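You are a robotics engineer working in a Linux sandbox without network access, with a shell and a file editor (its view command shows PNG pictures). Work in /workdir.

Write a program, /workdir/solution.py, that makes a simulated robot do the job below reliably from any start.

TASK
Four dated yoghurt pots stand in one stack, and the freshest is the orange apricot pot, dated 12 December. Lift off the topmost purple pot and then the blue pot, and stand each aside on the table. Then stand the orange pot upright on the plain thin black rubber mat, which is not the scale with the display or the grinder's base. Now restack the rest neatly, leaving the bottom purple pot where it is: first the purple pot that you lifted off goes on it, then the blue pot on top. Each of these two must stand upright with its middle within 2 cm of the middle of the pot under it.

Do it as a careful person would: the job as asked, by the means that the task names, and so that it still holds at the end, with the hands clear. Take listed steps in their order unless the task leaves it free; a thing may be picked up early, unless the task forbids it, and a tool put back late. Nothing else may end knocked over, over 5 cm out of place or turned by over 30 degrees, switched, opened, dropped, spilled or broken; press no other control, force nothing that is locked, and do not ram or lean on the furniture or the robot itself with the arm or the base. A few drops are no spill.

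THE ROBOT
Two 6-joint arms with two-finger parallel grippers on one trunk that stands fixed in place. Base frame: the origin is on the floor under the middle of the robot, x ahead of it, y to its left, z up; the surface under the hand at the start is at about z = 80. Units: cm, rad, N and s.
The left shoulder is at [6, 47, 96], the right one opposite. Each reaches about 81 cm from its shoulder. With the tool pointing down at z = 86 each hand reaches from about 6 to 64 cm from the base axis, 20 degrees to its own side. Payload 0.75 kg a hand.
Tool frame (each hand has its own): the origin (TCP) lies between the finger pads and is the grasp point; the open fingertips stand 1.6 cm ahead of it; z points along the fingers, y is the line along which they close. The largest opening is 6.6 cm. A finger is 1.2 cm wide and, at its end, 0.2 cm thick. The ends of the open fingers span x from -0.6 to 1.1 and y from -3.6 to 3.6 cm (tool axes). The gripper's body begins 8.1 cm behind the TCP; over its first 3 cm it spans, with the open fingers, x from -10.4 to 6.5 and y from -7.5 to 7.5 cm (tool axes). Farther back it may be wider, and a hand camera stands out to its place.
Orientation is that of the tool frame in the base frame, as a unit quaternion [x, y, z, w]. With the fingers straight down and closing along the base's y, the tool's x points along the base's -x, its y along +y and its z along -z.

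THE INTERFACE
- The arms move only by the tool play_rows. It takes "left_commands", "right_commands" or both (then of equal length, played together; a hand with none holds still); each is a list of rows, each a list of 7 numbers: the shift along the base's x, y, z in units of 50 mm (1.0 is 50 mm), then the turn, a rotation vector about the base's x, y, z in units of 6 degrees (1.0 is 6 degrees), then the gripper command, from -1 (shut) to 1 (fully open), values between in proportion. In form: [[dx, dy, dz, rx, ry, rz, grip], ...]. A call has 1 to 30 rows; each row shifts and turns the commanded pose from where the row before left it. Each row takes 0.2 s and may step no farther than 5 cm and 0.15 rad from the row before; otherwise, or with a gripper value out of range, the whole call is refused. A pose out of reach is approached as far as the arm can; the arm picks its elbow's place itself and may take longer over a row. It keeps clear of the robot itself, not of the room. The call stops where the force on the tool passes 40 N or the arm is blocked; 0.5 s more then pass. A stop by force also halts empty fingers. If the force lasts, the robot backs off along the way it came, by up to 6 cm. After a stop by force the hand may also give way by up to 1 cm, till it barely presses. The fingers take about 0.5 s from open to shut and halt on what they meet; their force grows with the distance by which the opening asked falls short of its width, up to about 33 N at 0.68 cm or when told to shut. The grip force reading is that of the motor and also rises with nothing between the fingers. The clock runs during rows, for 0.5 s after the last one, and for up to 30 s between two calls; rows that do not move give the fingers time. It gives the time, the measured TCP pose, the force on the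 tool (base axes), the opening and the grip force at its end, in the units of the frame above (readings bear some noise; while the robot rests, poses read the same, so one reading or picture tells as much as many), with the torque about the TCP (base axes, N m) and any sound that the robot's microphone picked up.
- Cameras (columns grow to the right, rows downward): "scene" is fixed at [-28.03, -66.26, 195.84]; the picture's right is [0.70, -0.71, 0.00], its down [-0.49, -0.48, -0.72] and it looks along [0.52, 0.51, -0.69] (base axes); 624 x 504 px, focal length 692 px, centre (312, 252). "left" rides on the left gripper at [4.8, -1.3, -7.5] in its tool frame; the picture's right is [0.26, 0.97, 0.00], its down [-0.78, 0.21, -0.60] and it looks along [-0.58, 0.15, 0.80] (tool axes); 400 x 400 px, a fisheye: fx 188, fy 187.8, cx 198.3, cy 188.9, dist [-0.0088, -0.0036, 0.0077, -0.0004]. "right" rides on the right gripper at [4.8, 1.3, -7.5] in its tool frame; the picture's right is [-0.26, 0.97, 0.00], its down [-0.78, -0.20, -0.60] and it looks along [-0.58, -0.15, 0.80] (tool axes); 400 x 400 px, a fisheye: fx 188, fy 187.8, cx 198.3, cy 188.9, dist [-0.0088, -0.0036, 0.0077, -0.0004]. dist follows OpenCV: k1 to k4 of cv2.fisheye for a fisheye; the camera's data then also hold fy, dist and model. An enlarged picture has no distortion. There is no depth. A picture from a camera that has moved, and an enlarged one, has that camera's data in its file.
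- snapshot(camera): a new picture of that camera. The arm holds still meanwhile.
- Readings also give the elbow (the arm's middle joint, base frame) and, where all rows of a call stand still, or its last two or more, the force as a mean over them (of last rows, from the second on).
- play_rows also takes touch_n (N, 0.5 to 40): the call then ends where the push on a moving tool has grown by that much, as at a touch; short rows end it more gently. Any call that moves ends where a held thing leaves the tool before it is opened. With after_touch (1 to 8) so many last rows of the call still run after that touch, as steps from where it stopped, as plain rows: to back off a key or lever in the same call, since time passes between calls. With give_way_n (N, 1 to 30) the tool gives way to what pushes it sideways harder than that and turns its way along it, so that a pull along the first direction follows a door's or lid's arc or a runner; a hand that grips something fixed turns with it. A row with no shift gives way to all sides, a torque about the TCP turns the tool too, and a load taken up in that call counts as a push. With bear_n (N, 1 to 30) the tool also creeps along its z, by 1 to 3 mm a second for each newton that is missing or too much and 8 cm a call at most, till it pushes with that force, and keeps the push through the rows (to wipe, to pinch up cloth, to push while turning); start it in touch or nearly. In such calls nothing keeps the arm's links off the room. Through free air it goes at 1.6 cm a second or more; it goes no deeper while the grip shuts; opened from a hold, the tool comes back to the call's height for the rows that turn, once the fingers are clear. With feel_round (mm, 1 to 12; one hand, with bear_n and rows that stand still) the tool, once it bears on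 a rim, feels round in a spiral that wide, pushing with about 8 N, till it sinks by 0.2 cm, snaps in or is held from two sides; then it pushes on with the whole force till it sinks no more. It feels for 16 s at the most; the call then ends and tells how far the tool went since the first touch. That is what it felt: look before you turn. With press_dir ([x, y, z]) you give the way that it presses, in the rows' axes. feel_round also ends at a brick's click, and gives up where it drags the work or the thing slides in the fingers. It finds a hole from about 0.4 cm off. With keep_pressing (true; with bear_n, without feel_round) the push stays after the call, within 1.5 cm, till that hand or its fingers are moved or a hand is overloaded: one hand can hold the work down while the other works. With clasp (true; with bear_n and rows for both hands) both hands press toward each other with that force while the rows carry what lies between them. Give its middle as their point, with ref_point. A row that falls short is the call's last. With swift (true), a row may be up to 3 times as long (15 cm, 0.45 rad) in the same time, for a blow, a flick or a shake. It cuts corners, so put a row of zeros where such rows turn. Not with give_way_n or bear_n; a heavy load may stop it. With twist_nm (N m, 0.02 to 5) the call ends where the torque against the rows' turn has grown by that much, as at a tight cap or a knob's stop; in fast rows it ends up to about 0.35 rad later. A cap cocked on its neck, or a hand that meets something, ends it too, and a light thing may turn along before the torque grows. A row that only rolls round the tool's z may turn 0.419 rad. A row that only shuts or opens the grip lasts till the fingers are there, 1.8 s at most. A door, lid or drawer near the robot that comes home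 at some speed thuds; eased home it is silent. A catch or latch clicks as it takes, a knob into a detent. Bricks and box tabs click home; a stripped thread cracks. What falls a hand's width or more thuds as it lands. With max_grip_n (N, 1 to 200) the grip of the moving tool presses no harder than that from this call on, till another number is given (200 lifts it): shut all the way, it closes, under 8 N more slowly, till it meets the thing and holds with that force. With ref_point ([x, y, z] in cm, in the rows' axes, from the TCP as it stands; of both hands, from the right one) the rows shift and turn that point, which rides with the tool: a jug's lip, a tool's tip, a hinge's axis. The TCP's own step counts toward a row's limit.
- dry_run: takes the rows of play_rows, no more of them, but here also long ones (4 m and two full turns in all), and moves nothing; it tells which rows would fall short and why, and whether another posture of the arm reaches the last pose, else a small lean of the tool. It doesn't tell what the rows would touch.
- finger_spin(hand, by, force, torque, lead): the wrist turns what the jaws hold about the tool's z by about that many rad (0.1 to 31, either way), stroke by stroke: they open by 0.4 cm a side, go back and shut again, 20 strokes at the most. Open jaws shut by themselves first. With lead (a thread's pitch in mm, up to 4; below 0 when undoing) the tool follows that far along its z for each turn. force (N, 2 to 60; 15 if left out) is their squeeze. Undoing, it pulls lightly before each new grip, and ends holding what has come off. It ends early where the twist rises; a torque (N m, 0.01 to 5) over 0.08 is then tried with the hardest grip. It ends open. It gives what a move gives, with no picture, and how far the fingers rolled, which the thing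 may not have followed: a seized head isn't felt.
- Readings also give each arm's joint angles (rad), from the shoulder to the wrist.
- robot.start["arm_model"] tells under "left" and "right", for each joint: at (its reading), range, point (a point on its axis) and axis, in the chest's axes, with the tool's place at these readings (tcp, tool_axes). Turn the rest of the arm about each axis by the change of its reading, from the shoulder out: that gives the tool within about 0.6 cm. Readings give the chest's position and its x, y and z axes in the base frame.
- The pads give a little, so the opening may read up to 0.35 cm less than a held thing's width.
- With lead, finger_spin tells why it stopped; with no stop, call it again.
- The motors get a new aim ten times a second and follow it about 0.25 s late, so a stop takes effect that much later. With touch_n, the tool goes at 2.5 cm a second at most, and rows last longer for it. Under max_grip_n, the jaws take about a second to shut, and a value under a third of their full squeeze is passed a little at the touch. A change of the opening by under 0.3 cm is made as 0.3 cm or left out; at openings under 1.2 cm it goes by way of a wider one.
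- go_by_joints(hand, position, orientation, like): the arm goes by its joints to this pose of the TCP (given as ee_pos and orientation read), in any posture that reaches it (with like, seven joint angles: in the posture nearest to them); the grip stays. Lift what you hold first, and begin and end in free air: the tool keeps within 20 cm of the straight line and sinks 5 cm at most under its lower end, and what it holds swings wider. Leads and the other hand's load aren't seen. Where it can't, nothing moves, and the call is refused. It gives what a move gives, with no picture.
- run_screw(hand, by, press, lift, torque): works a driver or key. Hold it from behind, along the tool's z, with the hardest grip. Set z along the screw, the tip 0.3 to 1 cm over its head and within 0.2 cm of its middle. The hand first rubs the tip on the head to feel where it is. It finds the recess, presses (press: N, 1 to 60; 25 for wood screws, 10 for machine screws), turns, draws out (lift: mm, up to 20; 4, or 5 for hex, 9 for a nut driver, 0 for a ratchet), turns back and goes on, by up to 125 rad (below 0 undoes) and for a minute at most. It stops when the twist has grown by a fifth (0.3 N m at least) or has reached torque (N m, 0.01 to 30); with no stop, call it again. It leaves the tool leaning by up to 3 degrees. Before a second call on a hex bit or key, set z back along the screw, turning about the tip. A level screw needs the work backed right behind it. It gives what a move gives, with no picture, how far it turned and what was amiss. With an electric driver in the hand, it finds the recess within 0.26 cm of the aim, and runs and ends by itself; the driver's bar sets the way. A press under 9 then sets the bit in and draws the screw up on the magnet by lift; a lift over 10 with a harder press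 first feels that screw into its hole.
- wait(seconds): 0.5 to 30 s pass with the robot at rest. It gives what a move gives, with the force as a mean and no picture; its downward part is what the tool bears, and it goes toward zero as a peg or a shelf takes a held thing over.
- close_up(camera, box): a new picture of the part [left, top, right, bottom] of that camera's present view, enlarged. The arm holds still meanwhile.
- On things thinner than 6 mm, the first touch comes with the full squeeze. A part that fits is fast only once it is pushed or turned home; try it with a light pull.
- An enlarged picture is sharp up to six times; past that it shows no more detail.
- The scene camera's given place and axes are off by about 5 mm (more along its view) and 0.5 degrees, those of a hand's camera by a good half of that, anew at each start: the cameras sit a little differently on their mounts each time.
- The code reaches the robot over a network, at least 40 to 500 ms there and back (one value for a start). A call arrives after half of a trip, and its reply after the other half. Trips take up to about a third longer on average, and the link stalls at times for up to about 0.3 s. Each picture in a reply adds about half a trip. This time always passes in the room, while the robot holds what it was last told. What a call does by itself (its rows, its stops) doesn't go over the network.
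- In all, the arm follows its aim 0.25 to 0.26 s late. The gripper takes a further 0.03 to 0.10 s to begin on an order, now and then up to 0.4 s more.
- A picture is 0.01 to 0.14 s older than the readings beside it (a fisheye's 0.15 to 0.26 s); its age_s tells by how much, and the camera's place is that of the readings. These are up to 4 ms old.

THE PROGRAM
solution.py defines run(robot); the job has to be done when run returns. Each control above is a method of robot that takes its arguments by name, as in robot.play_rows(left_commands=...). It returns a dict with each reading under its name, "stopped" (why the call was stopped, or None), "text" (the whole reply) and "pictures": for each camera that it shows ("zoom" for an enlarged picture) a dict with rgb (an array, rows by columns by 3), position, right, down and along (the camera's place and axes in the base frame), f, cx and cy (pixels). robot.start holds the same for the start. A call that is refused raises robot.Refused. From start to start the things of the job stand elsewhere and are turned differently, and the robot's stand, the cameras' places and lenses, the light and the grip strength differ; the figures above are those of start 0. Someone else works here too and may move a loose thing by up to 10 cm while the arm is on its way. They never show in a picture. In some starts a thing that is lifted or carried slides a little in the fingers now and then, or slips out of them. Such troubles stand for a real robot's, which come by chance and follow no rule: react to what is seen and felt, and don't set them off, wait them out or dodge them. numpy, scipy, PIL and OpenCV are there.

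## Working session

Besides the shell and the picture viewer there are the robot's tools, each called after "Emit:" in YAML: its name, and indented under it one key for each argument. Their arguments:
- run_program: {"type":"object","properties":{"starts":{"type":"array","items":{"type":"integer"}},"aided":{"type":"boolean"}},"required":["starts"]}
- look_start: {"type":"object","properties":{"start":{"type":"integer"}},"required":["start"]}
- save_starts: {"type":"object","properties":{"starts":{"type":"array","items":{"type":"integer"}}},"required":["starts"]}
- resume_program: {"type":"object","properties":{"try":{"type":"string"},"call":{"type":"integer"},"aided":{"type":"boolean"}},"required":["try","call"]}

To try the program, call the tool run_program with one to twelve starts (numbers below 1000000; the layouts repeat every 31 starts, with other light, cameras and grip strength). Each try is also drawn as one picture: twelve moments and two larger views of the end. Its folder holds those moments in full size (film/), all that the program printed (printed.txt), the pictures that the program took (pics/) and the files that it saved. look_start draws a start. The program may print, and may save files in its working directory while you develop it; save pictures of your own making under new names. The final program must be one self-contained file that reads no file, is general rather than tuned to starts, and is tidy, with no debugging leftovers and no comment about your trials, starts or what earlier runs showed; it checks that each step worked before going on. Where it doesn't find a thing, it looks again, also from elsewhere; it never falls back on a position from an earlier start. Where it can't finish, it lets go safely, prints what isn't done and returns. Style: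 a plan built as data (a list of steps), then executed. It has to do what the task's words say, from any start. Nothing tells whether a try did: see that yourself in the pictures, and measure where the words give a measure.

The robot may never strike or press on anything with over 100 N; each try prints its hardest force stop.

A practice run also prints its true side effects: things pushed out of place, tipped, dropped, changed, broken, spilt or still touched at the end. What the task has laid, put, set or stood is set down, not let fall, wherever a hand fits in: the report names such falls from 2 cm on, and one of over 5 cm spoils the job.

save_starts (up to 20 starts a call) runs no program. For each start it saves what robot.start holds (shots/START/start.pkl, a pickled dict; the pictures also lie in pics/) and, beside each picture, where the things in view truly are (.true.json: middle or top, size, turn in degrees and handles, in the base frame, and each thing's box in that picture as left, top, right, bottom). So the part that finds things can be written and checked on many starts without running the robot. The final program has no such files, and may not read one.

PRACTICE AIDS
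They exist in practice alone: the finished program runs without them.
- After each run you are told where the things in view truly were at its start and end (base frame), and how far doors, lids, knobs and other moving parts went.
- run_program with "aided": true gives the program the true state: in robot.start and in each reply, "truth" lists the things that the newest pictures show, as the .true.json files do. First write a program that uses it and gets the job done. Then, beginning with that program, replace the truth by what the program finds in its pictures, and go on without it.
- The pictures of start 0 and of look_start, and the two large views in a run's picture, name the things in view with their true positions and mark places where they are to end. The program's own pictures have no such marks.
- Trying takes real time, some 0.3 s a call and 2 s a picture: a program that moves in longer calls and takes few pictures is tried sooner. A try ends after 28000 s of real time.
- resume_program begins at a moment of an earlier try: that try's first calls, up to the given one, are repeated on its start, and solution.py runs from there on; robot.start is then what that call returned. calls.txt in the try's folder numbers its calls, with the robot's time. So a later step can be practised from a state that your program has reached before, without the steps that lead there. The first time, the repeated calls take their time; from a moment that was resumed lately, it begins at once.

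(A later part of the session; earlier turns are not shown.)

Emit:
run_program:
  starts: [16,24,32,33,34,35,36,37,38,39]
  aided: true

```text
start 16: the program ran to its end; ended at 324 s after 208 calls; force stops 0; side effects: none; picture: runs/014_start16/film.png
truly, at the start (base frame, cm): yoghurt pot middle [44.0, 10.0, 103.5], turned -90.0 degrees; wooden table top [64.9, 35.0, 80.0], turned -90.0 degrees; yoghurt pot middle [44.0, 10.0, 96.8], turned -90.0 degrees; yoghurt pot middle [44.0, 10.0, 90.1], turned -90.0 degrees; tamping mat middle [51.1, -3.6, 80.3], turned -11.0 degrees; yoghurt pot middle [44.0, 10.0, 83.4], turned -90.0 degrees; basket box lid middle [59.0, 51.1, 86.4], turned to -0.0 degrees (shut 0.0, open 150.0); sponge middle [57.0, -47.0, 81.6]; basket box middle [59.4, 51.4, 83.2], turned 132.0 degrees
truly, at the end (base frame, cm): yoghurt pot middle [44.1, 10.0, 90.1], turned -90.0 degrees; wooden table top [64.9, 35.0, 80.0], turned -90.0 degrees; yoghurt pot middle [44.3, 10.0, 96.8], turned -90.0 degrees; yoghurt pot middle [51.5, -3.0, 84.0], turned -104.0 degrees; tamping mat middle [51.1, -3.6, 80.3], turned -11.0 degrees; yoghurt pot middle [44.0, 10.0, 83.4], turned -90.0 degrees; basket box lid middle [59.0, 51.1, 86.4], turned to -0.0 degrees (shut 0.0, open 150.0); sponge middle [57.0, -47.0, 81.6]; basket box middle [59.4, 51.4, 83.2], turned 132.0 degrees
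truly, parts that move: basket box lid turns from 0 (shut) to 150 (open) degrees: -0 at the start, -0 to -0 on the way, -0 at the end; tamper box lid turns from 0 (shut) to 150 (open) degrees: -0 at the start, -0 to -0 on the way, -0 at the end; kitchen scale tare button slides from 0 (shut) to 2 (open) mm: -0 at the start, -0 to -0 on the way, -0 at the end

start 24: the program ran to its end; ended at 374 s after 240 calls; force stops 0; side effects: none; picture: runs/014_start24/film.png
truly, at the start (base frame, cm): yoghurt pot middle [44.0, 5.0, 103.5], turned -90.0 degrees; wooden table top [64.9, 30.0, 80.0], turned -90.0 degrees; yoghurt pot middle [44.0, 5.0, 96.8], turned -90.0 degrees; yoghurt pot middle [44.0, 5.0, 90.1], turned -90.0 degrees; tamping mat middle [47.5, -17.3, 80.3], turned 13.0 degrees; yoghurt pot middle [44.0, 5.0, 83.4], turned -90.0 degrees; basket box lid middle [59.0, 46.1, 86.4], turned to -0.0 degrees (shut 0.0, open 150.0); sponge middle [57.0, -52.0, 81.6]; basket box middle [59.4, 46.4, 83.2], turned 132.0 degrees
truly, at the end (base frame, cm): yoghurt pot middle [43.8, 4.9, 90.1], turned -88.0 degrees; wooden table top [64.9, 30.0, 80.0], turned -90.0 degrees; yoghurt pot middle [44.3, 5.1, 96.8], turned -90.0 degrees; yoghurt pot middle [48.0, -16.9, 84.0], turned -108.0 degrees; tamping mat middle [47.5, -17.3, 80.3], turned 13.0 degrees; yoghurt pot middle [44.0, 5.0, 83.4], turned -90.0 degrees; basket box lid middle [59.0, 46.1, 86.4], turned to -0.0 degrees (shut 0.0, open 150.0); sponge middle [57.0, -52.0, 81.6]; basket box middle [59.4, 46.4, 83.2], turned 132.0 degrees
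truly, parts that move: basket box lid turns from 0 (shut) to 150 (open) degrees: -0 at the start, -0 to -0 on the way, -0 at the end; tamper box lid turns from 0 (shut) to 150 (open) degrees: -0 at the start, -0 to -0 on the way, -0 at the end; kitchen scale tare button slides from 0 (shut) to 2 (open) mm: -0 at the start, -0 to -0 on the way, -0 at the end

start 32: the program ran to its end; ended at 315 s after 216 calls; force stops 0; side effects: none; picture: runs/014_start32/film.png
truly, at the start (base frame, cm): yoghurt pot middle [44.0, 5.0, 103.5], turned -90.0 degrees; wooden table top [64.9, 30.0, 80.0], turned -90.0 degrees; yoghurt pot middle [44.0, 5.0, 96.8], turned -90.0 degrees; yoghurt pot middle [44.0, 5.0, 90.1], turned -90.0 degrees; tamping mat middle [46.9, -10.1, 80.3], turned 180.0 degrees; yoghurt pot middle [44.0, 5.0, 83.4], turned -90.0 degrees; basket box lid middle [59.0, 46.1, 86.4], turned to -0.0 degrees (shut 0.0, open 150.0); sponge middle [57.0, -52.0, 81.6]; basket box middle [59.4, 46.4, 83.2], turned 132.0 degrees
truly, at the end (base frame, cm): yoghurt pot middle [44.0, 5.1, 90.1], turned -89.0 degrees; wooden table top [64.9, 30.0, 80.0], turned -90.0 degrees; yoghurt pot middle [44.2, 5.1, 96.8], turned -90.0 degrees; yoghurt pot middle [46.7, -8.5, 84.0], turned -99.0 degrees; tamping mat middle [46.9, -10.1, 80.3], turned 180.0 degrees; yoghurt pot middle [44.0, 5.0, 83.4], turned -90.0 degrees; basket box lid middle [59.0, 46.1, 86.4], turned to -0.0 degrees (shut 0.0, open 150.0); sponge middle [57.0, -52.0, 81.6]; basket box middle [59.4, 46.4, 83.2], turned 132.0 degrees
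truly, parts that move: basket box lid turns from 0 (shut) to 150 (open) degrees: -0 at the start, -0 to -0 on the way, -0 at the end; tamper box lid turns from 0 (shut) to 150 (open) degrees: -0 at the start, -0 to -0 on the way, -0 at the end

start 33: the program ran to its end; ended at 338 s after 220 calls; force stops 0; side effects: none; picture: runs/014_start33/film.png
truly, at the start (base frame, cm): yoghurt pot middle [44.0, 5.0, 103.5], turned -90.0 degrees; wooden table top [64.9, 30.0, 80.0], turned -90.0 degrees; yoghurt pot middle [44.0, 5.0, 96.8], turned -90.0 degrees; yoghurt pot middle [44.0, 5.0, 90.1], turned -90.0 degrees; tamping mat middle [46.2, -11.4, 80.3], turned 13.0 degrees; yoghurt pot middle [44.0, 5.0, 83.4], turned -90.0 degrees; basket box lid middle [59.0, 46.1, 86.4], turned to -0.0 degrees (shut 0.0, open 150.0); sponge middle [57.0, -52.0, 81.6]; basket box middle [59.4, 46.4, 83.2], turned 132.0 degrees
truly, at the end (base frame, cm): yoghurt pot middle [44.2, 5.0, 90.1], turned -90.0 degrees; wooden table top [64.9, 30.0, 80.0], turned -90.0 degrees; yoghurt pot middle [44.3, 5.0, 96.8], turned -88.0 degrees; yoghurt pot middle [47.6, -11.5, 84.0], turned -101.0 degrees; tamping mat middle [46.2, -11.4, 80.3], turned 13.0 degrees; yoghurt pot middle [44.0, 5.0, 83.4], turned -90.0 degrees; basket box lid middle [59.0, 46.1, 86.4], turned to -0.0 degrees (shut 0.0, open 150.0); sponge middle [57.0, -52.0, 81.6]; basket box middle [59.4, 46.4, 83.2], turned 132.0 degrees
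truly, parts that move: basket box lid turns from 0 (shut) to 150 (open) degrees: -0 at the start, -0 to -0 on the way, -0 at the end; tamper box lid turns from 0 (shut) to 150 (open) degrees: -0 at the start, -0 to -0 on the way, -0 at the end

start 34: the program ran to its end; ended at 360 s after 210 calls; force stops 0; side effects: none; picture: runs/014_start34/film.png
truly, at the start (base frame, cm): yoghurt pot middle [44.0, 0.0, 103.5], turned -90.0 degrees; wooden table top [64.9, 25.0, 80.0], turned -90.0 degrees; yoghurt pot middle [44.0, 0.0, 96.8], turned -90.0 degrees; yoghurt pot middle [44.0, 0.0, 90.1], turned -90.0 degrees; tamping mat middle [46.1, -19.7, 80.3], turned 5.0 degrees; yoghurt pot middle [44.0, 0.0, 83.4], turned -90.0 degrees; basket box lid middle [59.0, 41.1, 86.4], turned to -0.0 degrees (shut 0.0, open 150.0); espresso cup middle [52.5, 66.0, 82.8], turned 180.0 degrees; basket box middle [59.4, 41.4, 83.2], turned 132.0 degrees; sponge middle [57.0, -57.0, 81.6]; kitchen scale middle [58.0, -41.0, 80.9], turned -90.0 degrees
truly, at the end (base frame, cm): yoghurt pot middle [44.2, 0.2, 90.1], turned -89.0 degrees; wooden table top [64.9, 25.0, 80.0], turned -90.0 degrees; yoghurt pot middle [44.3, 0.1, 96.8], turned -91.0 degrees; yoghurt pot middle [46.6, -19.4, 84.0], turned -107.0 degrees; tamping mat middle [46.1, -19.7, 80.3], turned 4.0 degrees; yoghurt pot middle [44.0, 0.0, 83.4], turned -90.0 degrees; basket box lid middle [59.0, 41.1, 86.4], turned to -0.0 degrees (shut 0.0, open 150.0); espresso cup middle [52.5, 66.0, 82.8], turned 180.0 degrees; basket box middle [59.4, 41.4, 83.2], turned 132.0 degrees; sponge middle [57.0, -57.0, 81.6]
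truly, parts that move: basket box lid turns from 0 (shut) to 150 (open) degrees: -0 at the start, -0 to -0 on the way, -0 at the end; tamper box lid turns from 0 (shut) to 150 (open) degrees: -0 at the start, -0 to -0 on the way, -0 at the end; kitchen scale tare button slides from 0 (shut) to 2 (open) mm: -0 at the start, -0 to -0 on the way, -0 at the end

start 35: the program ran to its end; ended at 359 s after 220 calls; force stops 0; side effects: none; picture: runs/014_start35/film.png
truly, at the start (base frame, cm): yoghurt pot middle [44.0, 0.0, 103.5], turned -90.0 degrees; wooden table top [64.9, 25.0, 80.0], turned -90.0 degrees; yoghurt pot middle [44.0, 0.0, 96.8], turned -90.0 degrees; yoghurt pot middle [44.0, 0.0, 90.1], turned -90.0 degrees; tamping mat middle [44.3, -15.7, 80.3], turned 27.0 degrees; yoghurt pot middle [44.0, 0.0, 83.4], turned -90.0 degrees; basket box lid middle [59.0, 41.1, 86.4], turned to -0.0 degrees (shut 0.0, open 150.0); sponge middle [57.0, -57.0, 81.6]; espresso cup middle [52.5, 66.0, 82.8], turned 180.0 degrees; basket box middle [59.4, 41.4, 83.2], turned 132.0 degrees; kitchen scale middle [58.0, -41.0, 80.9], turned -90.0 degrees
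truly, at the end (base frame, cm): yoghurt pot middle [44.1, -0.4, 90.1], turned -91.0 degrees; wooden table top [64.9, 25.0, 80.0], turned -90.0 degrees; yoghurt pot middle [44.2, -0.5, 96.8], turned -91.0 degrees; yoghurt pot middle [44.7, -15.3, 84.0], turned -102.0 degrees; tamping mat middle [44.3, -15.7, 80.3], turned 27.0 degrees; yoghurt pot middle [44.0, 0.0, 83.4], turned -90.0 degrees; basket box lid middle [59.0, 41.1, 86.4], turned to -0.0 degrees (shut 0.0, open 150.0); sponge middle [57.0, -57.0, 81.6]; espresso cup middle [52.5, 66.0, 82.8], turned 180.0 degrees; basket box middle [59.4, 41.4, 83.2], turned 132.0 degrees; kitchen scale middle [58.0, -41.0, 80.9], turned -90.0 degrees
truly, parts that move: basket box lid turns from 0 (shut) to 150 (open) degrees: -0 at the start, -0 to -0 on the way, -0 at the end; kitchen scale tare button slides from 0 (shut) to 2 (open) mm: -0 at the start, -0 to -0 on the way, -0 at the end; tamper box lid turns from 0 (shut) to 150 (open) degrees: -0 at the start, -0 to -0 on the way, -0 at the end

start 36: the program ran to its end; ended at 422 s after 272 calls; force stops 0; side effects: none; picture: runs/014_start36/film.png
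truly, at the start (base frame, cm): yoghurt pot middle [44.0, 10.0, 103.5], turned -90.0 degrees; wooden table top [64.9, 35.0, 80.0], turned -90.0 degrees; yoghurt pot middle [44.0, 10.0, 96.8], turned -90.0 degrees; yoghurt pot middle [44.0, 10.0, 90.1], turned -90.0 degrees; tamping mat middle [47.6, -7.4, 80.3], turned -31.0 degrees; yoghurt pot middle [44.0, 10.0, 83.4], turned -90.0 degrees; basket box lid middle [59.0, 51.1, 86.4], turned to -0.0 degrees (shut 0.0, open 150.0); sponge middle [57.0, -47.0, 81.6]; basket box middle [59.4, 51.4, 83.2], turned 132.0 degrees
truly, at the end (base frame, cm): yoghurt pot middle [44.2, 10.0, 90.1], turned -86.0 degrees; wooden table top [64.9, 35.0, 80.0], turned -90.0 degrees; yoghurt pot middle [43.9, 9.9, 96.8], turned -87.0 degrees; yoghurt pot middle [47.2, -7.1, 84.0], turned -108.0 degrees; tamping mat middle [47.6, -7.4, 80.3], turned -31.0 degrees; yoghurt pot middle [44.0, 10.0, 83.4], turned -90.0 degrees; basket box lid middle [59.0, 51.1, 86.4], turned to -0.0 degrees (shut 0.0, open 150.0); sponge middle [57.0, -47.0, 81.6]; basket box middle [59.4, 51.4, 83.2], turned 132.0 degrees
truly, parts that move: basket box lid turns from 0 (shut) to 150 (open) degrees: -0 at the start, -0 to -0 on the way, -0 at the end; tamper box lid turns from 0 (shut) to 150 (open) degrees: -0 at the start, -0 to -0 on the way, -0 at the end; kitchen scale tare button slides from 0 (shut) to 2 (open) mm: -0 at the start, -0 to -0 on the way, -0 at the end
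Trouble: the blue pot has slid in the fingers

start 37: the program ran to its end; ended at 341 s after 212 calls; force stops 0; side effects: none; picture: runs/014_start37/film.png
truly, at the start (base frame, cm): yoghurt pot middle [44.0, 5.0, 103.5], turned -90.0 degrees; wooden table top [64.9, 30.0, 80.0], turned -90.0 degrees; yoghurt pot middle [44.0, 5.0, 96.8], turned -90.0 degrees; yoghurt pot middle [44.0, 5.0, 90.1], turned -90.0 degrees; tamping mat middle [47.9, -10.0, 80.3], turned 87.0 degrees; yoghurt pot middle [44.0, 5.0, 83.4], turned -90.0 degrees; basket box lid middle [59.0, 46.1, 86.4], turned to -0.0 degrees (shut 0.0, open 150.0); sponge middle [57.0, -52.0, 81.6]; basket box middle [59.4, 46.4, 83.2], turned 132.0 degrees
truly, at the end (base frame, cm): yoghurt pot middle [44.1, 4.9, 90.1], turned -88.0 degrees; wooden table top [64.9, 30.0, 80.0], turned -90.0 degrees; yoghurt pot middle [44.0, 4.9, 96.8], turned -88.0 degrees; yoghurt pot middle [48.9, -9.4, 84.0], turned -103.0 degrees; tamping mat middle [47.9, -10.0, 80.3], turned 87.0 degrees; yoghurt pot middle [44.0, 5.0, 83.4], turned -90.0 degrees; basket box lid middle [59.0, 46.1, 86.4], turned to -0.0 degrees (shut 0.0, open 150.0); sponge middle [57.0, -52.0, 81.6]; basket box middle [59.4, 46.4, 83.2], turned 132.0 degrees
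truly, parts that move: basket box lid turns from 0 (shut) to 150 (open) degrees: -0 at the start, -0 to -0 on the way, -0 at the end; tamper box lid turns from 0 (shut) to 150 (open) degrees: -0 at the start, -0 to -0 on the way, -0 at the end

start 38: the program ran to its end; ended at 303 s after 214 calls; force stops 0; side effects: none; picture: runs/014_start38/film.png
truly, at the start (base frame, cm): yoghurt pot middle [44.0, 5.0, 103.5], turned -90.0 degrees; wooden table top [64.9, 30.0, 80.0], turned -90.0 degrees; yoghurt pot middle [44.0, 5.0, 96.8], turned -90.0 degrees; yoghurt pot middle [44.0, 5.0, 90.1], turned -90.0 degrees; tamping mat middle [43.5, -11.1, 80.3], turned -150.0 degrees; yoghurt pot middle [44.0, 5.0, 83.4], turned -90.0 degrees; basket box lid middle [59.0, 46.1, 86.4], turned to -0.0 degrees (shut 0.0, open 150.0); sponge middle [57.0, -52.0, 81.6]; basket box middle [59.4, 46.4, 83.2], turned 132.0 degrees
truly, at the end (base frame, cm): yoghurt pot middle [44.0, 4.8, 90.1], turned -90.0 degrees; wooden table top [64.9, 30.0, 80.0], turned -90.0 degrees; yoghurt pot middle [43.9, 4.7, 96.8], turned -90.0 degrees; yoghurt pot middle [44.1, -10.9, 84.0], turned -100.0 degrees; tamping mat middle [43.5, -11.1, 80.3], turned -149.0 degrees; yoghurt pot middle [44.0, 5.0, 83.4], turned -90.0 degrees; basket box lid middle [59.0, 46.1, 86.4], turned to -0.0 degrees (shut 0.0, open 150.0); sponge middle [57.0, -52.0, 81.6]; basket box middle [59.4, 46.4, 83.2], turned 132.0 degrees
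truly, parts that move: basket box lid turns from 0 (shut) to 150 (open) degrees: -0 at the start, -0 to -0 on the way, -0 at the end; tamper box lid turns from 0 (shut) to 150 (open) degrees: -0 at the start, -0 to -0 on the way, -0 at the end

start 39: the program ran to its end; ended at 533 s after 319 calls; force stops 0; side effects: none; picture: runs/014_start39/film.png
truly, at the start (base frame, cm): yoghurt pot middle [44.0, 5.0, 103.5], turned -90.0 degrees; wooden table top [64.9, 30.0, 80.0], turned -90.0 degrees; yoghurt pot middle [44.0, 5.0, 96.8], turned -90.0 degrees; yoghurt pot middle [44.0, 5.0, 90.1], turned -90.0 degrees; tamping mat middle [49.2, -14.3, 80.3], turned -80.0 degrees; yoghurt pot middle [44.0, 5.0, 83.4], turned -90.0 degrees; basket box lid middle [59.0, 46.1, 86.4], turned to -0.0 degrees (shut 0.0, open 150.0); sponge middle [57.0, -52.0, 81.6]; basket box middle [59.4, 46.4, 83.2], turned 132.0 degrees
truly, at the end (base frame, cm): yoghurt pot middle [44.2, 4.8, 90.1], turned -88.0 degrees; wooden table top [64.9, 30.0, 80.0], turned -90.0 degrees; yoghurt pot middle [44.2, 4.9, 96.8], turned -91.0 degrees; yoghurt pot middle [50.0, -14.3, 84.0], turned -107.0 degrees; tamping mat middle [49.2, -14.3, 80.3], turned -80.0 degrees; yoghurt pot middle [44.0, 5.0, 83.4], turned -90.0 degrees; basket box lid middle [59.0, 46.1, 86.4], turned to -0.0 degrees (shut 0.0, open 150.0); sponge middle [57.0, -52.0, 81.6]; basket box middle [59.4, 46.4, 83.2], turned 132.0 degrees
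truly, parts that move: basket box lid turns from 0 (shut) to 150 (open) degrees: -0 at the start, -0 to -0 on the way, -0 at the end; tamper box lid turns from 0 (shut) to 150 (open) degrees: -0 at the start, -0 to -0 on the way, -0 at the end; kitchen scale tare button slides from 0 (shut) to 2 (open) mm: -0 at the start, -0 to -0 on the way, -0 at the end
Trouble: the blue pot has slid in the fingers
Trouble: the blue pot has slid in the fingers
```

```bash
cd /workdir && ls && wc -l dev/vision.py dev/control.py dev/harness.py && cat dev/build.sh && cat dev/harness.py && cat dev/control.py
```

```text
dev
pics
runs
shots
solution.py
start0
  565 dev/vision.py
  756 dev/control.py
   32 dev/harness.py
 1353 total
cd /workdir; cat dev/vision.py dev/control.py dev/harness.py > solution.py; python3 -c "import solution"


import pickle as _pickle, traceback as _tb, time as _time
_LOG=[]; _TXT=[]; _STATE={'n':0,'truth':None,'clock':0}
np.set_printoptions(precision=2,suppress=True,linewidth=200)
def note(*a,fit=None):
    line=' '.join(('%.2f'%x if isinstance(x,float) else str(x)) for x in a)
    if fit is not None:
        v=fit[0]; _LOG.append(dict(n=_STATE['n'],line=line,picture=v.picture,eye=v.eye,axes=v.axes,usable=np.packbits(v.usable),fit=None if fit[1] is None else (fit[1].foot,fit[1].axis,fit[1].score),colour=fit[2],truth=_STATE['truth'],extra=fit[3:],reading=_STATE.get('reading')))
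        line='#%d '%(len(_LOG)-1)+line
    _TXT.append('[%d %.0fs] '%(_STATE['n'],_STATE['clock'])+line)
class _Spy:
    def __init__(s,r): s._r=r; s.start=r.start; s.Refused=r.Refused; s._pots={}
    def __getattr__(s,k):
        f=getattr(s._r,k)
        def g(**kw):
            _STATE['n']+=1; _t=_time.time(); r=f(**kw); _STATE[k]=_STATE.get(k,0)+_time.time()-_t; _STATE['clock']=r.get('clock',_STATE['clock'])
            _STATE['reading']={a:b for a,b in r.items() if a.startswith(('left_','right_'))} or _STATE.get('reading')
            if r.get('stopped'): note('STOPPED',r['stopped'])
            ex=[l for l in r['text'].split('\n') if k=='play_rows' and not l.startswith(('clock','left_','right_','chest','head','left joints','right joints'))]
            if ex: note('TEXT',ex)
            if r.get('truth') is not None:
                _STATE['truth']=t=[(x['name'][:3],x['centre'],x.get('tilt'),x.get('yaw')) for x in r['truth'] if x['name'] in('yoghurt pot','tamping mat')]
                if r['pictures']: note('   truth',' '.join('%s%s/%s'%(a[0],str(b).replace(' ',''),c) for a,b,c,d in sorted(t,key=lambda q:(q[0],-q[1][2]))))
            return r
        return g
_run=run
def run(robot):
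    try: _run(_Spy(robot))
    except Exception: note(_tb.format_exc()); print(_tb.format_exc()[-400:])
    note('WALL',{k:round(v) for k,v in _STATE.items() if k not in('truth','reading')})
    _pickle.dump(_LOG,open('log.pkl','wb')); open('notes.txt','w').write('\n'.join(_TXT)+'\n')


# ---------------------------------------------------------------- arms

class Trouble(Exception):
    """A step went wrong in a way that another attempt may mend."""


class Missing(Exception):
    """A thing that the job needs cannot be found."""


class FellShort(Trouble):
    """The arm could not take a commanded pose."""


# The lid is wider than the jaws, so a pot is taken from the side, just steeply enough for the
# hand camera to clear the table.
PITCH = math.radians(34)
PITCH_RANGE = np.radians([26, 80])
GRIP_HEIGHT = 3.3
GRIP_LEAD = 0.3
GRIP_FORCE = 12.0
PIVOT_FORCE = 6.0
HELD_GAP = (4.6, 6.45)
MIN_RADIUS = 34.0
DEAD_ANGLE = np.array([0.001, 0.002, 0.002, 0.006, 0.02])
MAX_LEAD = 0.06
STRAIGHT_WRIST = 0.025
BLOCKED_FORCE = 18.0
# Points on the open fingers and on the underside of the gripper, its camera and the wrist (tool frame).
HAND = np.vstack([finger_hull(1, FULL_GAP), finger_hull(-1, FULL_GAP),
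                  [3.0, 0, -9.5] + lattice((0, 1), (7.5, 2.5), (0, 1)),
                  [6.5, 0, -9.0] + lattice((0, 1), (3, 3), (0, 1)),
                  [4.5, 0, -20.0] + lattice((0, 1), (4, 4), (8, 4))])


def tool_frame(shoulder, pose):
    """Place and axes of the tool for a pose (azimuth, radius, z, pitch, roll) about the shoulder."""
    azimuth, radius, z, pitch, roll = pose
    ahead = np.array([math.cos(azimuth), math.sin(azimuth), 0.0])
    aside = np.cross(UP, ahead)
    along = math.cos(pitch) * ahead - math.sin(pitch) * UP
    axes = turn(roll * along) @ np.column_stack([np.cross(aside, along), aside, along])
    return np.array([*shoulder[:2], z]) + radius * ahead, axes


def with_height(pose, z):
    return np.array([*pose[:2], z, *pose[3:]])


class Arm:
    """One arm, steered in the upright plane through its shoulder so that the wrist never flips."""

    def __init__(self, robot, side):
        self.robot, self.side, self.reading = robot, side, robot.start
        model = robot.start["arm_model"][side]
        points = np.array([*model["point"][1::2], model["tcp"]])
        self.shoulder = points[0] + robot.start["chest position"]
        self.links = np.linalg.norm(np.diff(points, axis=0), axis=1)
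        self.skew = np.zeros(5)  # true pose less read pose, learnt from upright pots
        self.leads = {}  # command less reading for each joint, way of motion and load
        self.aim = self.pose()
        self.home = self.aim * [1, 1, 1, 1, 0]
        self.parked = True
        self.grip = 1.0
        self.held = self.grasp = None  # the pot in the jaws (tool frame), now and as it was taken
        self.table_z = TABLE_Z  # the table's height as this arm measures it
        self.survey = None  # its latest map of the places to set pots aside
        self.mount_score = -1.0
        self.calibrate(robot.start["pictures"][side])

    # -- where it is

    def read(self, name):
        return self.reading[f"{self.side}_{name}"]

    def read_frame(self):
        return np.array(self.read("ee_pos")), Rotation.from_quat(self.read("orientation")).as_matrix()

    def polar(self, point):
        dx, dy = point[:2] - self.shoulder[:2]
        return np.array([math.atan2(dy, dx), math.hypot(dx, dy), point[2]])

    @property
    def ahead(self):
        return unit((self.read("ee_pos") - self.shoulder) * [1, 1, 0])

    def frame(self):
        place, axes = self.read_frame()
        return place, turn(self.skew[3] * np.cross(UP, self.ahead)) @ axes @ turn(self.skew[4] * UP)

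    def pose(self):
        place, axes = self.frame()
        pitch = math.atan2(-axes[2, 2], axes[:, 2] @ self.ahead)
        level = tool_frame(self.shoulder, [*self.polar(place), pitch, 0])[1]
        roll = math.atan2(-axes[:, 1] @ level[:, 0], axes[:, 1] @ level[:, 1])
        return np.array([*self.polar(place), pitch, roll])

    def joints(self, pose):
        """Swing, shoulder, elbow, wrist and roll angles that give a pose."""
        azimuth, radius, z, pitch, roll = pose
        upper, fore, hand = self.links
        out, rise = radius - hand * math.cos(pitch), z - self.shoulder[2] + hand * math.sin(pitch)
        bend = math.acos(np.clip((out ** 2 + rise ** 2 - upper ** 2 - fore ** 2) / (2 * upper * fore), -1, 1))
        lift = math.atan2(rise, out) + math.atan2(fore * math.sin(bend), upper + fore * math.cos(bend))
        return np.array([azimuth, lift, bend, pitch + lift - bend, roll])

    def pose_of(self, joints):
        azimuth, lift, bend, wrist, roll = joints
        slopes = np.array([lift, lift - bend, lift - bend - wrist])
        return np.array([azimuth, self.links @ np.cos(slopes), self.shoulder[2] + self.links @ np.sin(slopes),
                         -slopes[2], roll])

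    def body(self, pose):
        """Points that enclose the hand and its load in this pose."""
        place, axes = tool_frame(self.shoulder, pose)
        return place + (np.vstack([HAND, pot_hull(self.held)]) if self.held else HAND) @ axes.T

    def miss(self, goal):
        """How far the goal lies to the side, ahead and above."""
        return np.abs((goal - self.pose())[:3] * [goal[1], 1, 1])

    # -- moving

    def play(self, rows, **options):
        try:
            self.reading = self.robot.play_rows(**{f"{self.side}_commands": rows}, **options)
        except self.robot.Refused as refusal:
            self.aim = self.pose() - self.skew
            raise Trouble(f"a move of the {self.side} arm was refused: {refusal}") from None
        self.parked = False
        if self.reading["stopped"] or "out of reach" in self.reading["text"]:
            self.aim, self.leads = self.pose() - self.skew, {}
            if self.reading["stopped"]:
                raise Trouble(f"the {self.side} arm was stopped: {self.reading['stopped']}")
            raise FellShort(f"a pose is out of the {self.side} arm's reach")
        if self.held and not self.grips():
            raise Trouble(f"the pot has left the {self.side} hand")

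    def steer(self, *aims, speed=4.0):
        """Lead the commanded pose through these poses, easing in and out of each leg."""
        poses = [self.aim]
        for aim in aims:
            start = poses[-1]
            span = aim - start
            length = math.hypot(span[0] * max(aim[1], start[1]), span[1], span[2])
            angle = math.hypot(abs(span[0]) + abs(span[4]), span[3])
            count = math.ceil(1.58 * max(length / speed, angle / 0.12, 0.1))
            poses += [start + span * (1 - math.cos(math.pi * (i + 1) / count)) / 2 for i in range(count)]
        for pose in poses[1:-1]:
            wrist = self.joints(pose)[3]
            if abs(wrist) < STRAIGHT_WRIST:  # a row that ends on the wrist's singularity would flip it
                pose[3] += math.copysign(STRAIGHT_WRIST, wrist) - wrist
        frames = [tool_frame(self.shoulder, pose) for pose in poses]
        rows = [[*((p1 - p0) / 5).tolist(), *(Rotation.from_matrix(a1 @ a0.T).as_rotvec(degrees=True) / 6).tolist(),
                 self.grip] for (p0, a0), (p1, a1) in zip(frames, frames[1:])]
        self.aim = poses[-1]
        for i in range(0, len(rows), 30):
            self.play(rows[i:i + 30])

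    def nudge(self, out=0.0, up=0.0, pitch=0.0):
        self.steer(self.aim + [0, out, up, pitch, 0], speed=1.0)

    def glide(self, goal, speed=4.0):
        """One pass to the goal, each joint's command leading it by what its friction needs."""
        loaded = self.held is not None
        start, end = self.joints(self.pose() - self.skew), self.joints(goal - self.skew)
        old = self.joints(self.aim) - start
        ways = np.sign(end - start) * (np.abs(end - start) > DEAD_ANGLE)
        lead = np.array([self.leads.get((joint, way, loaded), self.leads.get((joint, way, False), old[joint]))
                         for joint, way in enumerate(ways)])
        aims = [start + 0.2 * old + 0.8 * lead] if np.abs(end - start)[1:4].max() > 0.04 else []
        self.steer(*map(self.pose_of, aims + [end + lead]), speed=speed)
        now = self.joints(self.pose() - self.skew)
        stuck = np.abs(now - start) < 0.25 * np.abs(end - start)
        lead = np.clip(self.joints(self.aim) - now + stuck * ways * 0.0015, -MAX_LEAD, MAX_LEAD)
        self.leads.update({(joint, way, loaded): lead[joint] for joint, way in enumerate(ways) if way})
        note("  glide", self.side, "to", goal, "lead", 100*lead[:4], "err", (self.pose() - goal) * [goal[1], 1, 1, 57, 57])

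    def go(self, goal, within=(1.2, 1.5, 1.2), speed=4.0):
        """Move to the goal and correct until the readings are there."""
        for _ in range(6):
            with suppress(FellShort):
                self.glide(goal, speed)
                if (self.miss(goal) <= within).all():
                    return
            if self.read("contact_force")[2] > BLOCKED_FORCE:
                self.glide(self.pose() + [0, 0, 1.5, 0, 0], speed=1.0)
                raise Trouble(f"something is in the {self.side} arm's way")
        if self.miss(goal).max() > 2.5:
            raise Trouble(f"the {self.side} arm does not reach its goal")

    def settle_at_home(self):
        """Put the commanded pose exactly back into the arm's plane."""
        place, axes = tool_frame(self.shoulder, self.home)
        with suppress(self.robot.Refused):
            self.reading = self.robot.go_by_joints(
                hand=self.side, position=place.tolist(), orientation=Rotation.from_matrix(axes).as_quat().tolist(),
                like=list(self.robot.start[f"{self.side}_joint angles"]))
            self.aim = self.home.copy()
        self.parked = True

    def set_grip(self, grip, force=GRIP_FORCE):
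        self.grip = grip
        self.play([[0.0] * 6 + [grip]] * 3, max_grip_n=force)

    def grips(self):
        return self.grip < 0 and HELD_GAP[0] < self.read("finger_gap") < HELD_GAP[1]

    # -- looking

    def calibrate(self, picture):
        place, axes = self.read_frame()
        eye, eye_axes, score = fit_mount(picture, (picture["position"] - place) @ axes, View(picture).axes @ axes)
        if score > self.mount_score:
            self.eye, self.eye_axes, self.mount_score = eye, eye_axes, score

    def look(self):
        """A picture from the hand, with the fingers left out."""
        picture = self.robot.snapshot(camera=self.side)["pictures"][self.side]
        if self.mount_score < 0.6 and self.grip == 1:
            self.calibrate(picture)
        place, axes = self.frame()
        view = View(picture, place + axes @ self.eye, self.eye_axes @ axes.T)
        for side in (1, -1):
            view.hide(place + finger_hull(side, self.read("finger_gap")) @ axes.T)
        return view

    def to_tool(self, pot):
        place, axes = self.frame()
        return pot.moved(-place @ axes, axes.T)

    def learn_skew(self, pot):
        """Correct pitch and roll by the seeming lean of a standing pot; return that pot, corrected too."""
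        local = self.to_tool(pot)
        hinges = np.array([np.cross(UP, self.ahead), self.frame()[1][:, 2]])[:, :2]
        self.skew[3:] += np.linalg.solve(hinges @ hinges.T + 0.5 * np.eye(2), hinges @ np.cross(pot.axis, UP)[:2])
        return local.moved(*self.frame())

    # -- handling a pot

    def carried(self):
        return self.held.moved(*self.frame())

    def facing(self, point, back=0.0, above=0.0, pitch=PITCH):
        """The pose that stands this far short of a point and above it."""
        azimuth, radius, z = self.polar(point)
        return np.array([azimuth, max(radius - back, MIN_RADIUS), z + above, pitch, 0.0])

    def grip_pose(self, pot, back=0.0, above=0.0, pitch=PITCH):
        return self.facing(pot.at(GRIP_HEIGHT), back + GRIP_LEAD, above, pitch)

    def hover_pose(self, spot, back=0.0, above=0.0):
        """The pose that holds the pot over a spot, as upright as the wrist can make it."""
        pitch = (math.atan2(-self.held.axis[2], -self.held.axis[0]) + 4.5) % (2 * math.pi) - 4.5
        pitch = float(np.clip(pitch, *PITCH_RANGE))
        hanging = self.held.moved(0, tool_frame(self.shoulder, self.facing(spot, pitch=pitch))[1])
        return self.facing(spot - [*hanging.foot[:2], pot_hull(hanging)[:, 2].min()], back, above, pitch)

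    def touch_down(self, spot, doubt):
        """Lower the pot in small steps until it stops sinking; the spot's height may be off by doubt."""
        floor = self.hover_pose(spot)
        self.go(floor + [0, 0, doubt + 0.6, 0, 0], within=(0.25, 0.35, 0.6), speed=1.0)
        self.glide(with_height(floor, min(self.pose()[2] - 0.4, floor[2] + doubt)), speed=1.0)
        heights = [self.pose()[2] - floor[2]]
        while heights[-1] > -doubt - 1.2 and len(heights) < 25:
            self.nudge(up=-0.3)
< truncated lines 313-478 >
... self.obstacles() if other.colour == pot.colour and other is not pot]
        last_place, last_support = pot.place, pot.support

        def find(view):
            for twin in twins:
                view.hide(pot_hull(find_pot(view, twin.place, twin.colour, 5.0, bool(self.on(twin.name)))))
            fits = [find_pot(view, last_place, pot.colour, WIDE, bool(self.on(pot.name))), find_stray_pot(view, pot.colour)]
            return max(filter(None, fits), key=lambda fit: fit.score)

        for seen in chain([last_place], self.search(f"{pot.name} pot", find, SURE_POT)):
            pot.support = last_support
            if seen.foot[2] < TABLE_Z + POT_HEIGHT / 2:
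                pot.support = "mat" if self.mat and self.mat.margin(seen.foot) > 0 else "table"
            self.shift_pile(pot, seen.middle - pot.place.middle)
            with suppress(Trouble):
                return self.locate(self.arm_for(pot), pot)

    def shift_pile(self, pot, shift):
        for member in self.pile(pot):
            member.place = member.place.moved(shift)

    def sight(self, arm, pot, reach, view=None):
        """Measure a standing pot's place with the hand camera; its pile is taken to move with it."""
        view = view or arm.look()
        seen = find_pot(view, pot.place, pot.colour, reach, covered=self.on(pot.name) is not None)
        note("sight", reach, pot.name, "d", seen.middle - pot.place.middle, "at", seen.foot, "lean", np.degrees(seen.axis[:2]), seen.score, fit=(view, seen, pot.colour))
        pot.lost = seen.score < SURE_POT or seen.lean > 2.5 * UPRIGHT
        if pot.lost:
            raise Trouble(f"the {pot.name} pot does not stand where it was")
        if view.sees(seen.foot):
            self.shift_pile(pot, arm.learn_skew(seen).middle - pot.place.middle)
        else:  # a lid alone tells its place but not its lean
            self.shift_pile(pot, seen.top - pot.place.top)
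        base = self.pile(pot)[0]
        arm.table_z = base.place.foot[2] - MAT_THICKNESS * (base.support == "mat")
        return seen

    def locate(self, arm, pot):
        """Look down on a pot from where no shift of it can put it in the hand's way."""
        for _ in range(3):
            self.travel(arm, arm.grip_pose(pot.place, **FIRST_LOOK))
            view, before = arm.look(), pot.place.middle
            seen = self.sight(arm, pot, WIDE, view)
            if np.linalg.norm(pot.place.middle - before) < 5:
                break
        view.hide(pot_hull(seen), 3)
        return view

    def sight_held(self, arm):
        """Measure how the pot sits in the jaws now; return the view with that pot left out."""
        pot, view = self.on(arm.side), arm.look()
        seen = find_held_pot(view, arm.carried(), pot.colour, *arm.frame())
        note("held", seen.middle - arm.carried().middle, "lean", np.degrees(seen.axis[:2]), seen.score, "gap", arm.read("finger_gap"), fit=(view, seen, pot.colour))
        if seen.score >= 0.8 * SURE_POT:
            arm.held = arm.to_tool(seen)
        view.hide(pot_hull(arm.carried()), 3)
        return view

    def sight_mat(self, arm, view):
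        mat = find_mat(view, self.mat.middle, (WIDE, WIDE), arm.table_z + np.array([-1.2, 0.0, 1.2]))
        note("mat", mat.middle, mat.score, "was", self.mat.middle, fit=(view, None, None))
        self.mat = mat if mat.score >= SURE_MAT else None
        if self.mat is None:
            raise Trouble("the mat does not lie where it was")

    # -- picking and placing

    def pick(self, arm, pot):
        self.locate(arm, pot)
        for back, above, allowed in APPROACH:
            for _ in range(5):
                arm.go(arm.grip_pose(pot.place, back, above), np.multiply(allowed, 0.6), speed=min(1 + back / 3, 3))
                self.sight(arm, pot, 1.6 + 0.5 * back)
                miss = arm.miss(arm.grip_pose(pot.place, back, above))
                note("miss", back, miss)
                if (miss < allowed).all():
                    break
            if (miss > np.multiply(allowed, 2)).any():
                raise Trouble(f"the hand does not line up with the {pot.name} pot")
        self.lift(arm, pot)

    def lift(self, arm, pot):
        arm.set_grip(-1.0)
        note("gap", arm.read("finger_gap"), arm.read("grip_force"))
        if not arm.grips():
            raise Trouble(f"the {pot.name} pot is not between the fingers")
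        arm.held = arm.grasp = arm.to_tool(pot.place)
        pot.support = arm.side
        arm.go(arm.pose() + [0, 0, CLEARANCE + 0.4, 0, 0], within=(0.8, 1.0, 0.8), speed=1.5)
        self.sight_held(arm)

    def release(self, arm, support):
        pot = self.on(arm.side)
        pot.place, pot.support = Sighting(arm.carried().foot, UP), support
        arm.nudge(up=0.5)
        arm.held = None
        arm.set_grip(1.0)
        arm.glide(arm.pose() + [0, -3.5, 0.3, 0, 0], speed=1.2)
        arm.go(arm.grip_pose(pot.place, back=9.0, above=1.0), speed=2.5)

    def set_down(self, arm, spot, support):
        """Stand the pot on something flat, rocking it upright on its foot's edge if it has tipped."""
        self.travel(arm, arm.hover_pose(spot, above=3.5))
        self.sight_held(arm)
        arm.touch_down(spot, doubt=1.2)
        self.sight_held(arm)
        if 1.3 * UPRIGHT < arm.carried().lean < math.pi / 3:
            arm.set_grip(-1.0, PIVOT_FORCE)
            for _ in range(10):
                tip = arm.carried().axis @ arm.ahead
                if abs(tip) < 0.8 * UPRIGHT:
                    break
                arm.nudge(out=-np.clip(3 * tip, -0.7, 0.7), up=-0.1, pitch=0.25 * (PITCH - arm.pose()[3]))
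                note("pivot", arm.pose(), "F", np.array(arm.read("contact_force")))
                self.sight_held(arm)
        self.release(arm, support)

    def free_spot(self, arm, *maps):
        """A place on the table, within easy reach, that leaves the hand room beside the other things."""
        base = self.pots[STACK[0][0]].place.foot
        spots = table_grid(base + [4, 0, 0], (13, 40), 1.5, arm.table_z)
        azimuth, radius, _ = np.transpose([arm.polar(spot) for spot in spots])
        cost = distances(spots, base) + 3 * np.abs(radius - 48)

        def beside(points):
            """Where these points lie from each spot: to the side and ahead, as the arm points."""
            flat = points[:, :2] - arm.shoulder[:2]
            return (np.abs(flat @ [-np.sin(azimuth), np.cos(azimuth)]),
                    flat @ [np.cos(azimuth), np.sin(azimuth)] - radius)

        aside, ahead = beside(np.array([pot.place.middle for pot in self.obstacles()]))
        cost += 30 * (np.maximum(14 - aside, 0) * (np.abs(ahead) < 24)).sum(0)
        if self.mat:
            cost += 30 * np.maximum([self.mat.margin(spot) + 8 for spot in spots], 0)
        for plan in maps:
            aside, ahead = beside(plan.cells[::2, ::2][plan.clutter[::2, ::2]])
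            cost += (np.clip(np.minimum(11 - aside, 8 - ahead), 0, 4) * (ahead > -12)).sum(0)
        if maps:
            cost += 40 * np.min([1 - plan.share_seen(spots, 5.0) for plan in maps], 0)
        return spots[cost.argmin()]

    def map_table(self, arm, view, middle):
        for pot in self.obstacles():
            view.hide(pot_hull(pot.place), 8)
        return TableMap(view, middle, (30, 30), arm.table_z)

    def survey(self, arm):
        """Look down with the empty hand on where a pot could be set aside."""
        spot = self.free_spot(arm)
        self.travel(arm, arm.facing(spot, back=14.0, above=28.0, pitch=math.radians(80)))
        view = arm.look()
        arm.survey = self.map_table(arm, view, spot)
        note("survey", spot, self.free_spot(arm, arm.survey), fit=(view, None, None))

    def put_on_table(self, arm):
        maps = [arm.survey] if arm.survey else []
        spot = self.free_spot(arm, *maps)
        for _ in range(3):
            self.travel(arm, arm.hover_pose(spot, back=10.0, above=10.0))
            view = self.sight_held(arm)
            maps.append(self.map_table(arm, view, spot))
            before, spot = spot, self.free_spot(arm, *maps)
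            note("spot", before, spot, fit=(view, None, None))
            if distances(spot, before) < 5:
                break
        self.set_down(arm, spot, "table")

    def put_on_mat(self, arm):
        for _ in range(3):
            before = self.mat.middle
            self.travel(arm, arm.hover_pose(before, back=14.0, above=12.0))
            self.sight_mat(arm, self.sight_held(arm))
            if np.linalg.norm(self.mat.middle - before) < 5:
                break
        spots = self.mat.middle + lattice((4.5, 1.5), (1.5, 1.5), (0, 1)) @ turn(self.mat.yaw * UP).T
        spot = min(spots, key=lambda spot: distances(spot, self.mat.middle) - 3 * self.room(arm, spot))
        self.set_down(arm, np.array([*spot[:2], (spot[2] + arm.table_z + MAT_THICKNESS) / 2]), "mat")

    def put_on_pot(self, arm, under):
        name, gripped = self.on(arm.side).name, arm.grasp

        def offset(reach):
            """Where the held pot's foot is, seen from the lid under it."""
            view = self.sight_held(arm)
            if np.linalg.norm(arm.held.foot - gripped.foot) > MAX_SLIDE:
                raise Trouble(f"the {name} pot has slid in the fingers")
            self.sight(arm, under, reach, view)
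            note("offset", arm.carried().foot - under.place.top)
            return arm.carried().foot - under.place.top

        self.travel(arm, arm.hover_pose(under.place.top, back=6.0, above=5.0))
        offset(WIDE)
        for above, allowed in DESCENT:
            for _ in range(3):
                arm.go(arm.hover_pose(under.place.top, above=above), within=(allowed / 2, allowed / 2, 0.6), speed=1.5)
                if math.hypot(*offset(2.5)[:2]) < allowed:
                    break
        for allowed in (0.7, 0.9, 1.2):
            arm.touch_down(under.place.top, doubt=0.5)
            miss = offset(2.0)
            if math.hypot(*miss[:2]) < allowed and miss[2] < 0.6 and arm.carried().lean < 1.3 * UPRIGHT:
                return self.release(arm, under.name)
            arm.go(arm.pose() + [0, 0, 1.8, 0, 0], within=(0.8, 1.0, 0.6), speed=1.0)
        raise Trouble(f"the {name} pot does not sit squarely on the {under.name} pot")

    def check(self, arm, step):
        """See from the hand that the pot stands upright where the step wants it."""
        pot = self.pots[step.pot]
        if step.onto == "mat":
            self.sight_mat(arm, self.locate(arm, pot))
            note("margin", self.mat.margin(pot.place.foot))
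            if self.mat.margin(pot.place.foot) < MAT_MARGIN:
                raise Trouble(f"the {pot.name} pot is not well on the mat")
            return
        view = arm.look()
        seen = self.sight(arm, pot, 3.5, view)
        if step.onto in self.pots:
            under = self.pots[step.onto]
            below = find_pot(view, Sighting(seen.foot - POT_HEIGHT * seen.axis, seen.axis), under.colour, 3.0, True)
            offset = np.linalg.norm(np.cross(seen.middle - below.middle, unit(seen.axis + below.axis)))
            note("below", offset, below.score, np.degrees(angle_between(seen.axis, below.axis)), fit=(view, below, under.colour))
            if below.score < SURE_POT or offset > MAX_OFFSET:
                raise Trouble(f"the {pot.name} pot does not stand squarely on the {under.name} pot")

    # -- the plan

    def carry_out(self, step):
        note("STEP", step)
        self.done.discard(step)
        pot, under = self.pots[step.pot], self.pots.get(step.onto)
        for needed in filter(None, (pot, under)):
            if self.on(needed.name) not in (None, pot):
                self.carry_out(Step(self.on(needed.name).name, onto="table"))
        if under:
            arm = self.arm_for(pot, under.place.top)
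        elif step.onto == "mat":
            arm = self.arm_for(pot, self.mat.middle)
        else:
            arm = self.arm_for(pot, self.free_spot(self.arms["left"]))
            self.survey(arm)
        self.pick(arm, pot)
        if under:
            self.put_on_pot(arm, under)
        elif step.onto == "mat":
            self.put_on_mat(arm)
        else:
            self.put_on_table(arm)
        self.check(arm, step)
        self.done.add(step)

    def inspect(self, step):
        """Check again, at the end, that a step still holds."""
        note("INSPECT", step)
        self.done.discard(step)
        pot = self.pots[step.pot]
        arm = self.arm_for(pot)
        if step.onto in self.pots:
            if arm.miss(arm.grip_pose(pot.place, back=9.0))[:2].max() > 3:
                self.locate(arm, self.pile(pot)[-1])
            self.travel(arm, arm.grip_pose(pot.place, back=9.0, above=1.0))
        self.check(arm, step)
        self.done.add(step)

    def free_hands(self):
        """After trouble: set down what is still held, let go, back away and park."""
        for arm in self.arms.values():
            pot = self.on(arm.side)
            if pot and arm.grips():
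                self.sight_held(arm)
                self.put_on_table(arm)
                self.sight(arm, pot, 3.5)
            elif pot:
                arm.held, pot.support, pot.lost = None, "table", True
                pot.place = Sighting(np.array([*arm.frame()[0][:2], arm.table_z]), UP)
            if arm.grip < 1:
                arm.set_grip(1.0)
            near = [pot for pot in self.obstacles() if np.linalg.norm(pot.place.middle - arm.frame()[0]) < 6.5]
            if near and arm.pose()[3] < 1.0:
                arm.go(arm.pose() + [0, -8, 0.5, 0, 0], speed=1.5)
            self.park(arm)

    def update_world(self):
        if not all(pot.place for pot in self.pots.values()):
            self.find_stack()
        for pot in self.pots.values():
            if pot.lost:
                self.find_lost(pot)
        if self.mat is None:
            self.mat = next(self.search("mat", find_mat, SURE_MAT))

    def work_through(self, plan):
        for _ in range(ATTEMPTS):
            try:
                self.free_hands()
                self.update_world()
                while not all(map(self.is_done, plan)):
                    self.carry_out(next(step for step in plan if not self.is_done(step)))
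                for step in reversed(plan):
                    if step.lasts:
                        self.inspect(step)
                return
            except Trouble as trouble:
                note("TROUBLE", trouble)
                print("Trouble:", trouble)
            except Missing as missing:
                print("Giving up:", missing)
                return

    def leave(self):
        for _ in range(3):
            with suppress(Trouble):
                return self.free_hands()


def run(robot):
    job = Job(robot)
    try:
        job.work_through(PLAN)
    finally:
        job.leave()
    for step in PLAN:
        if not job.is_done(step):
            print(f"Not done: the {step.pot} pot onto the {step.onto}")
```

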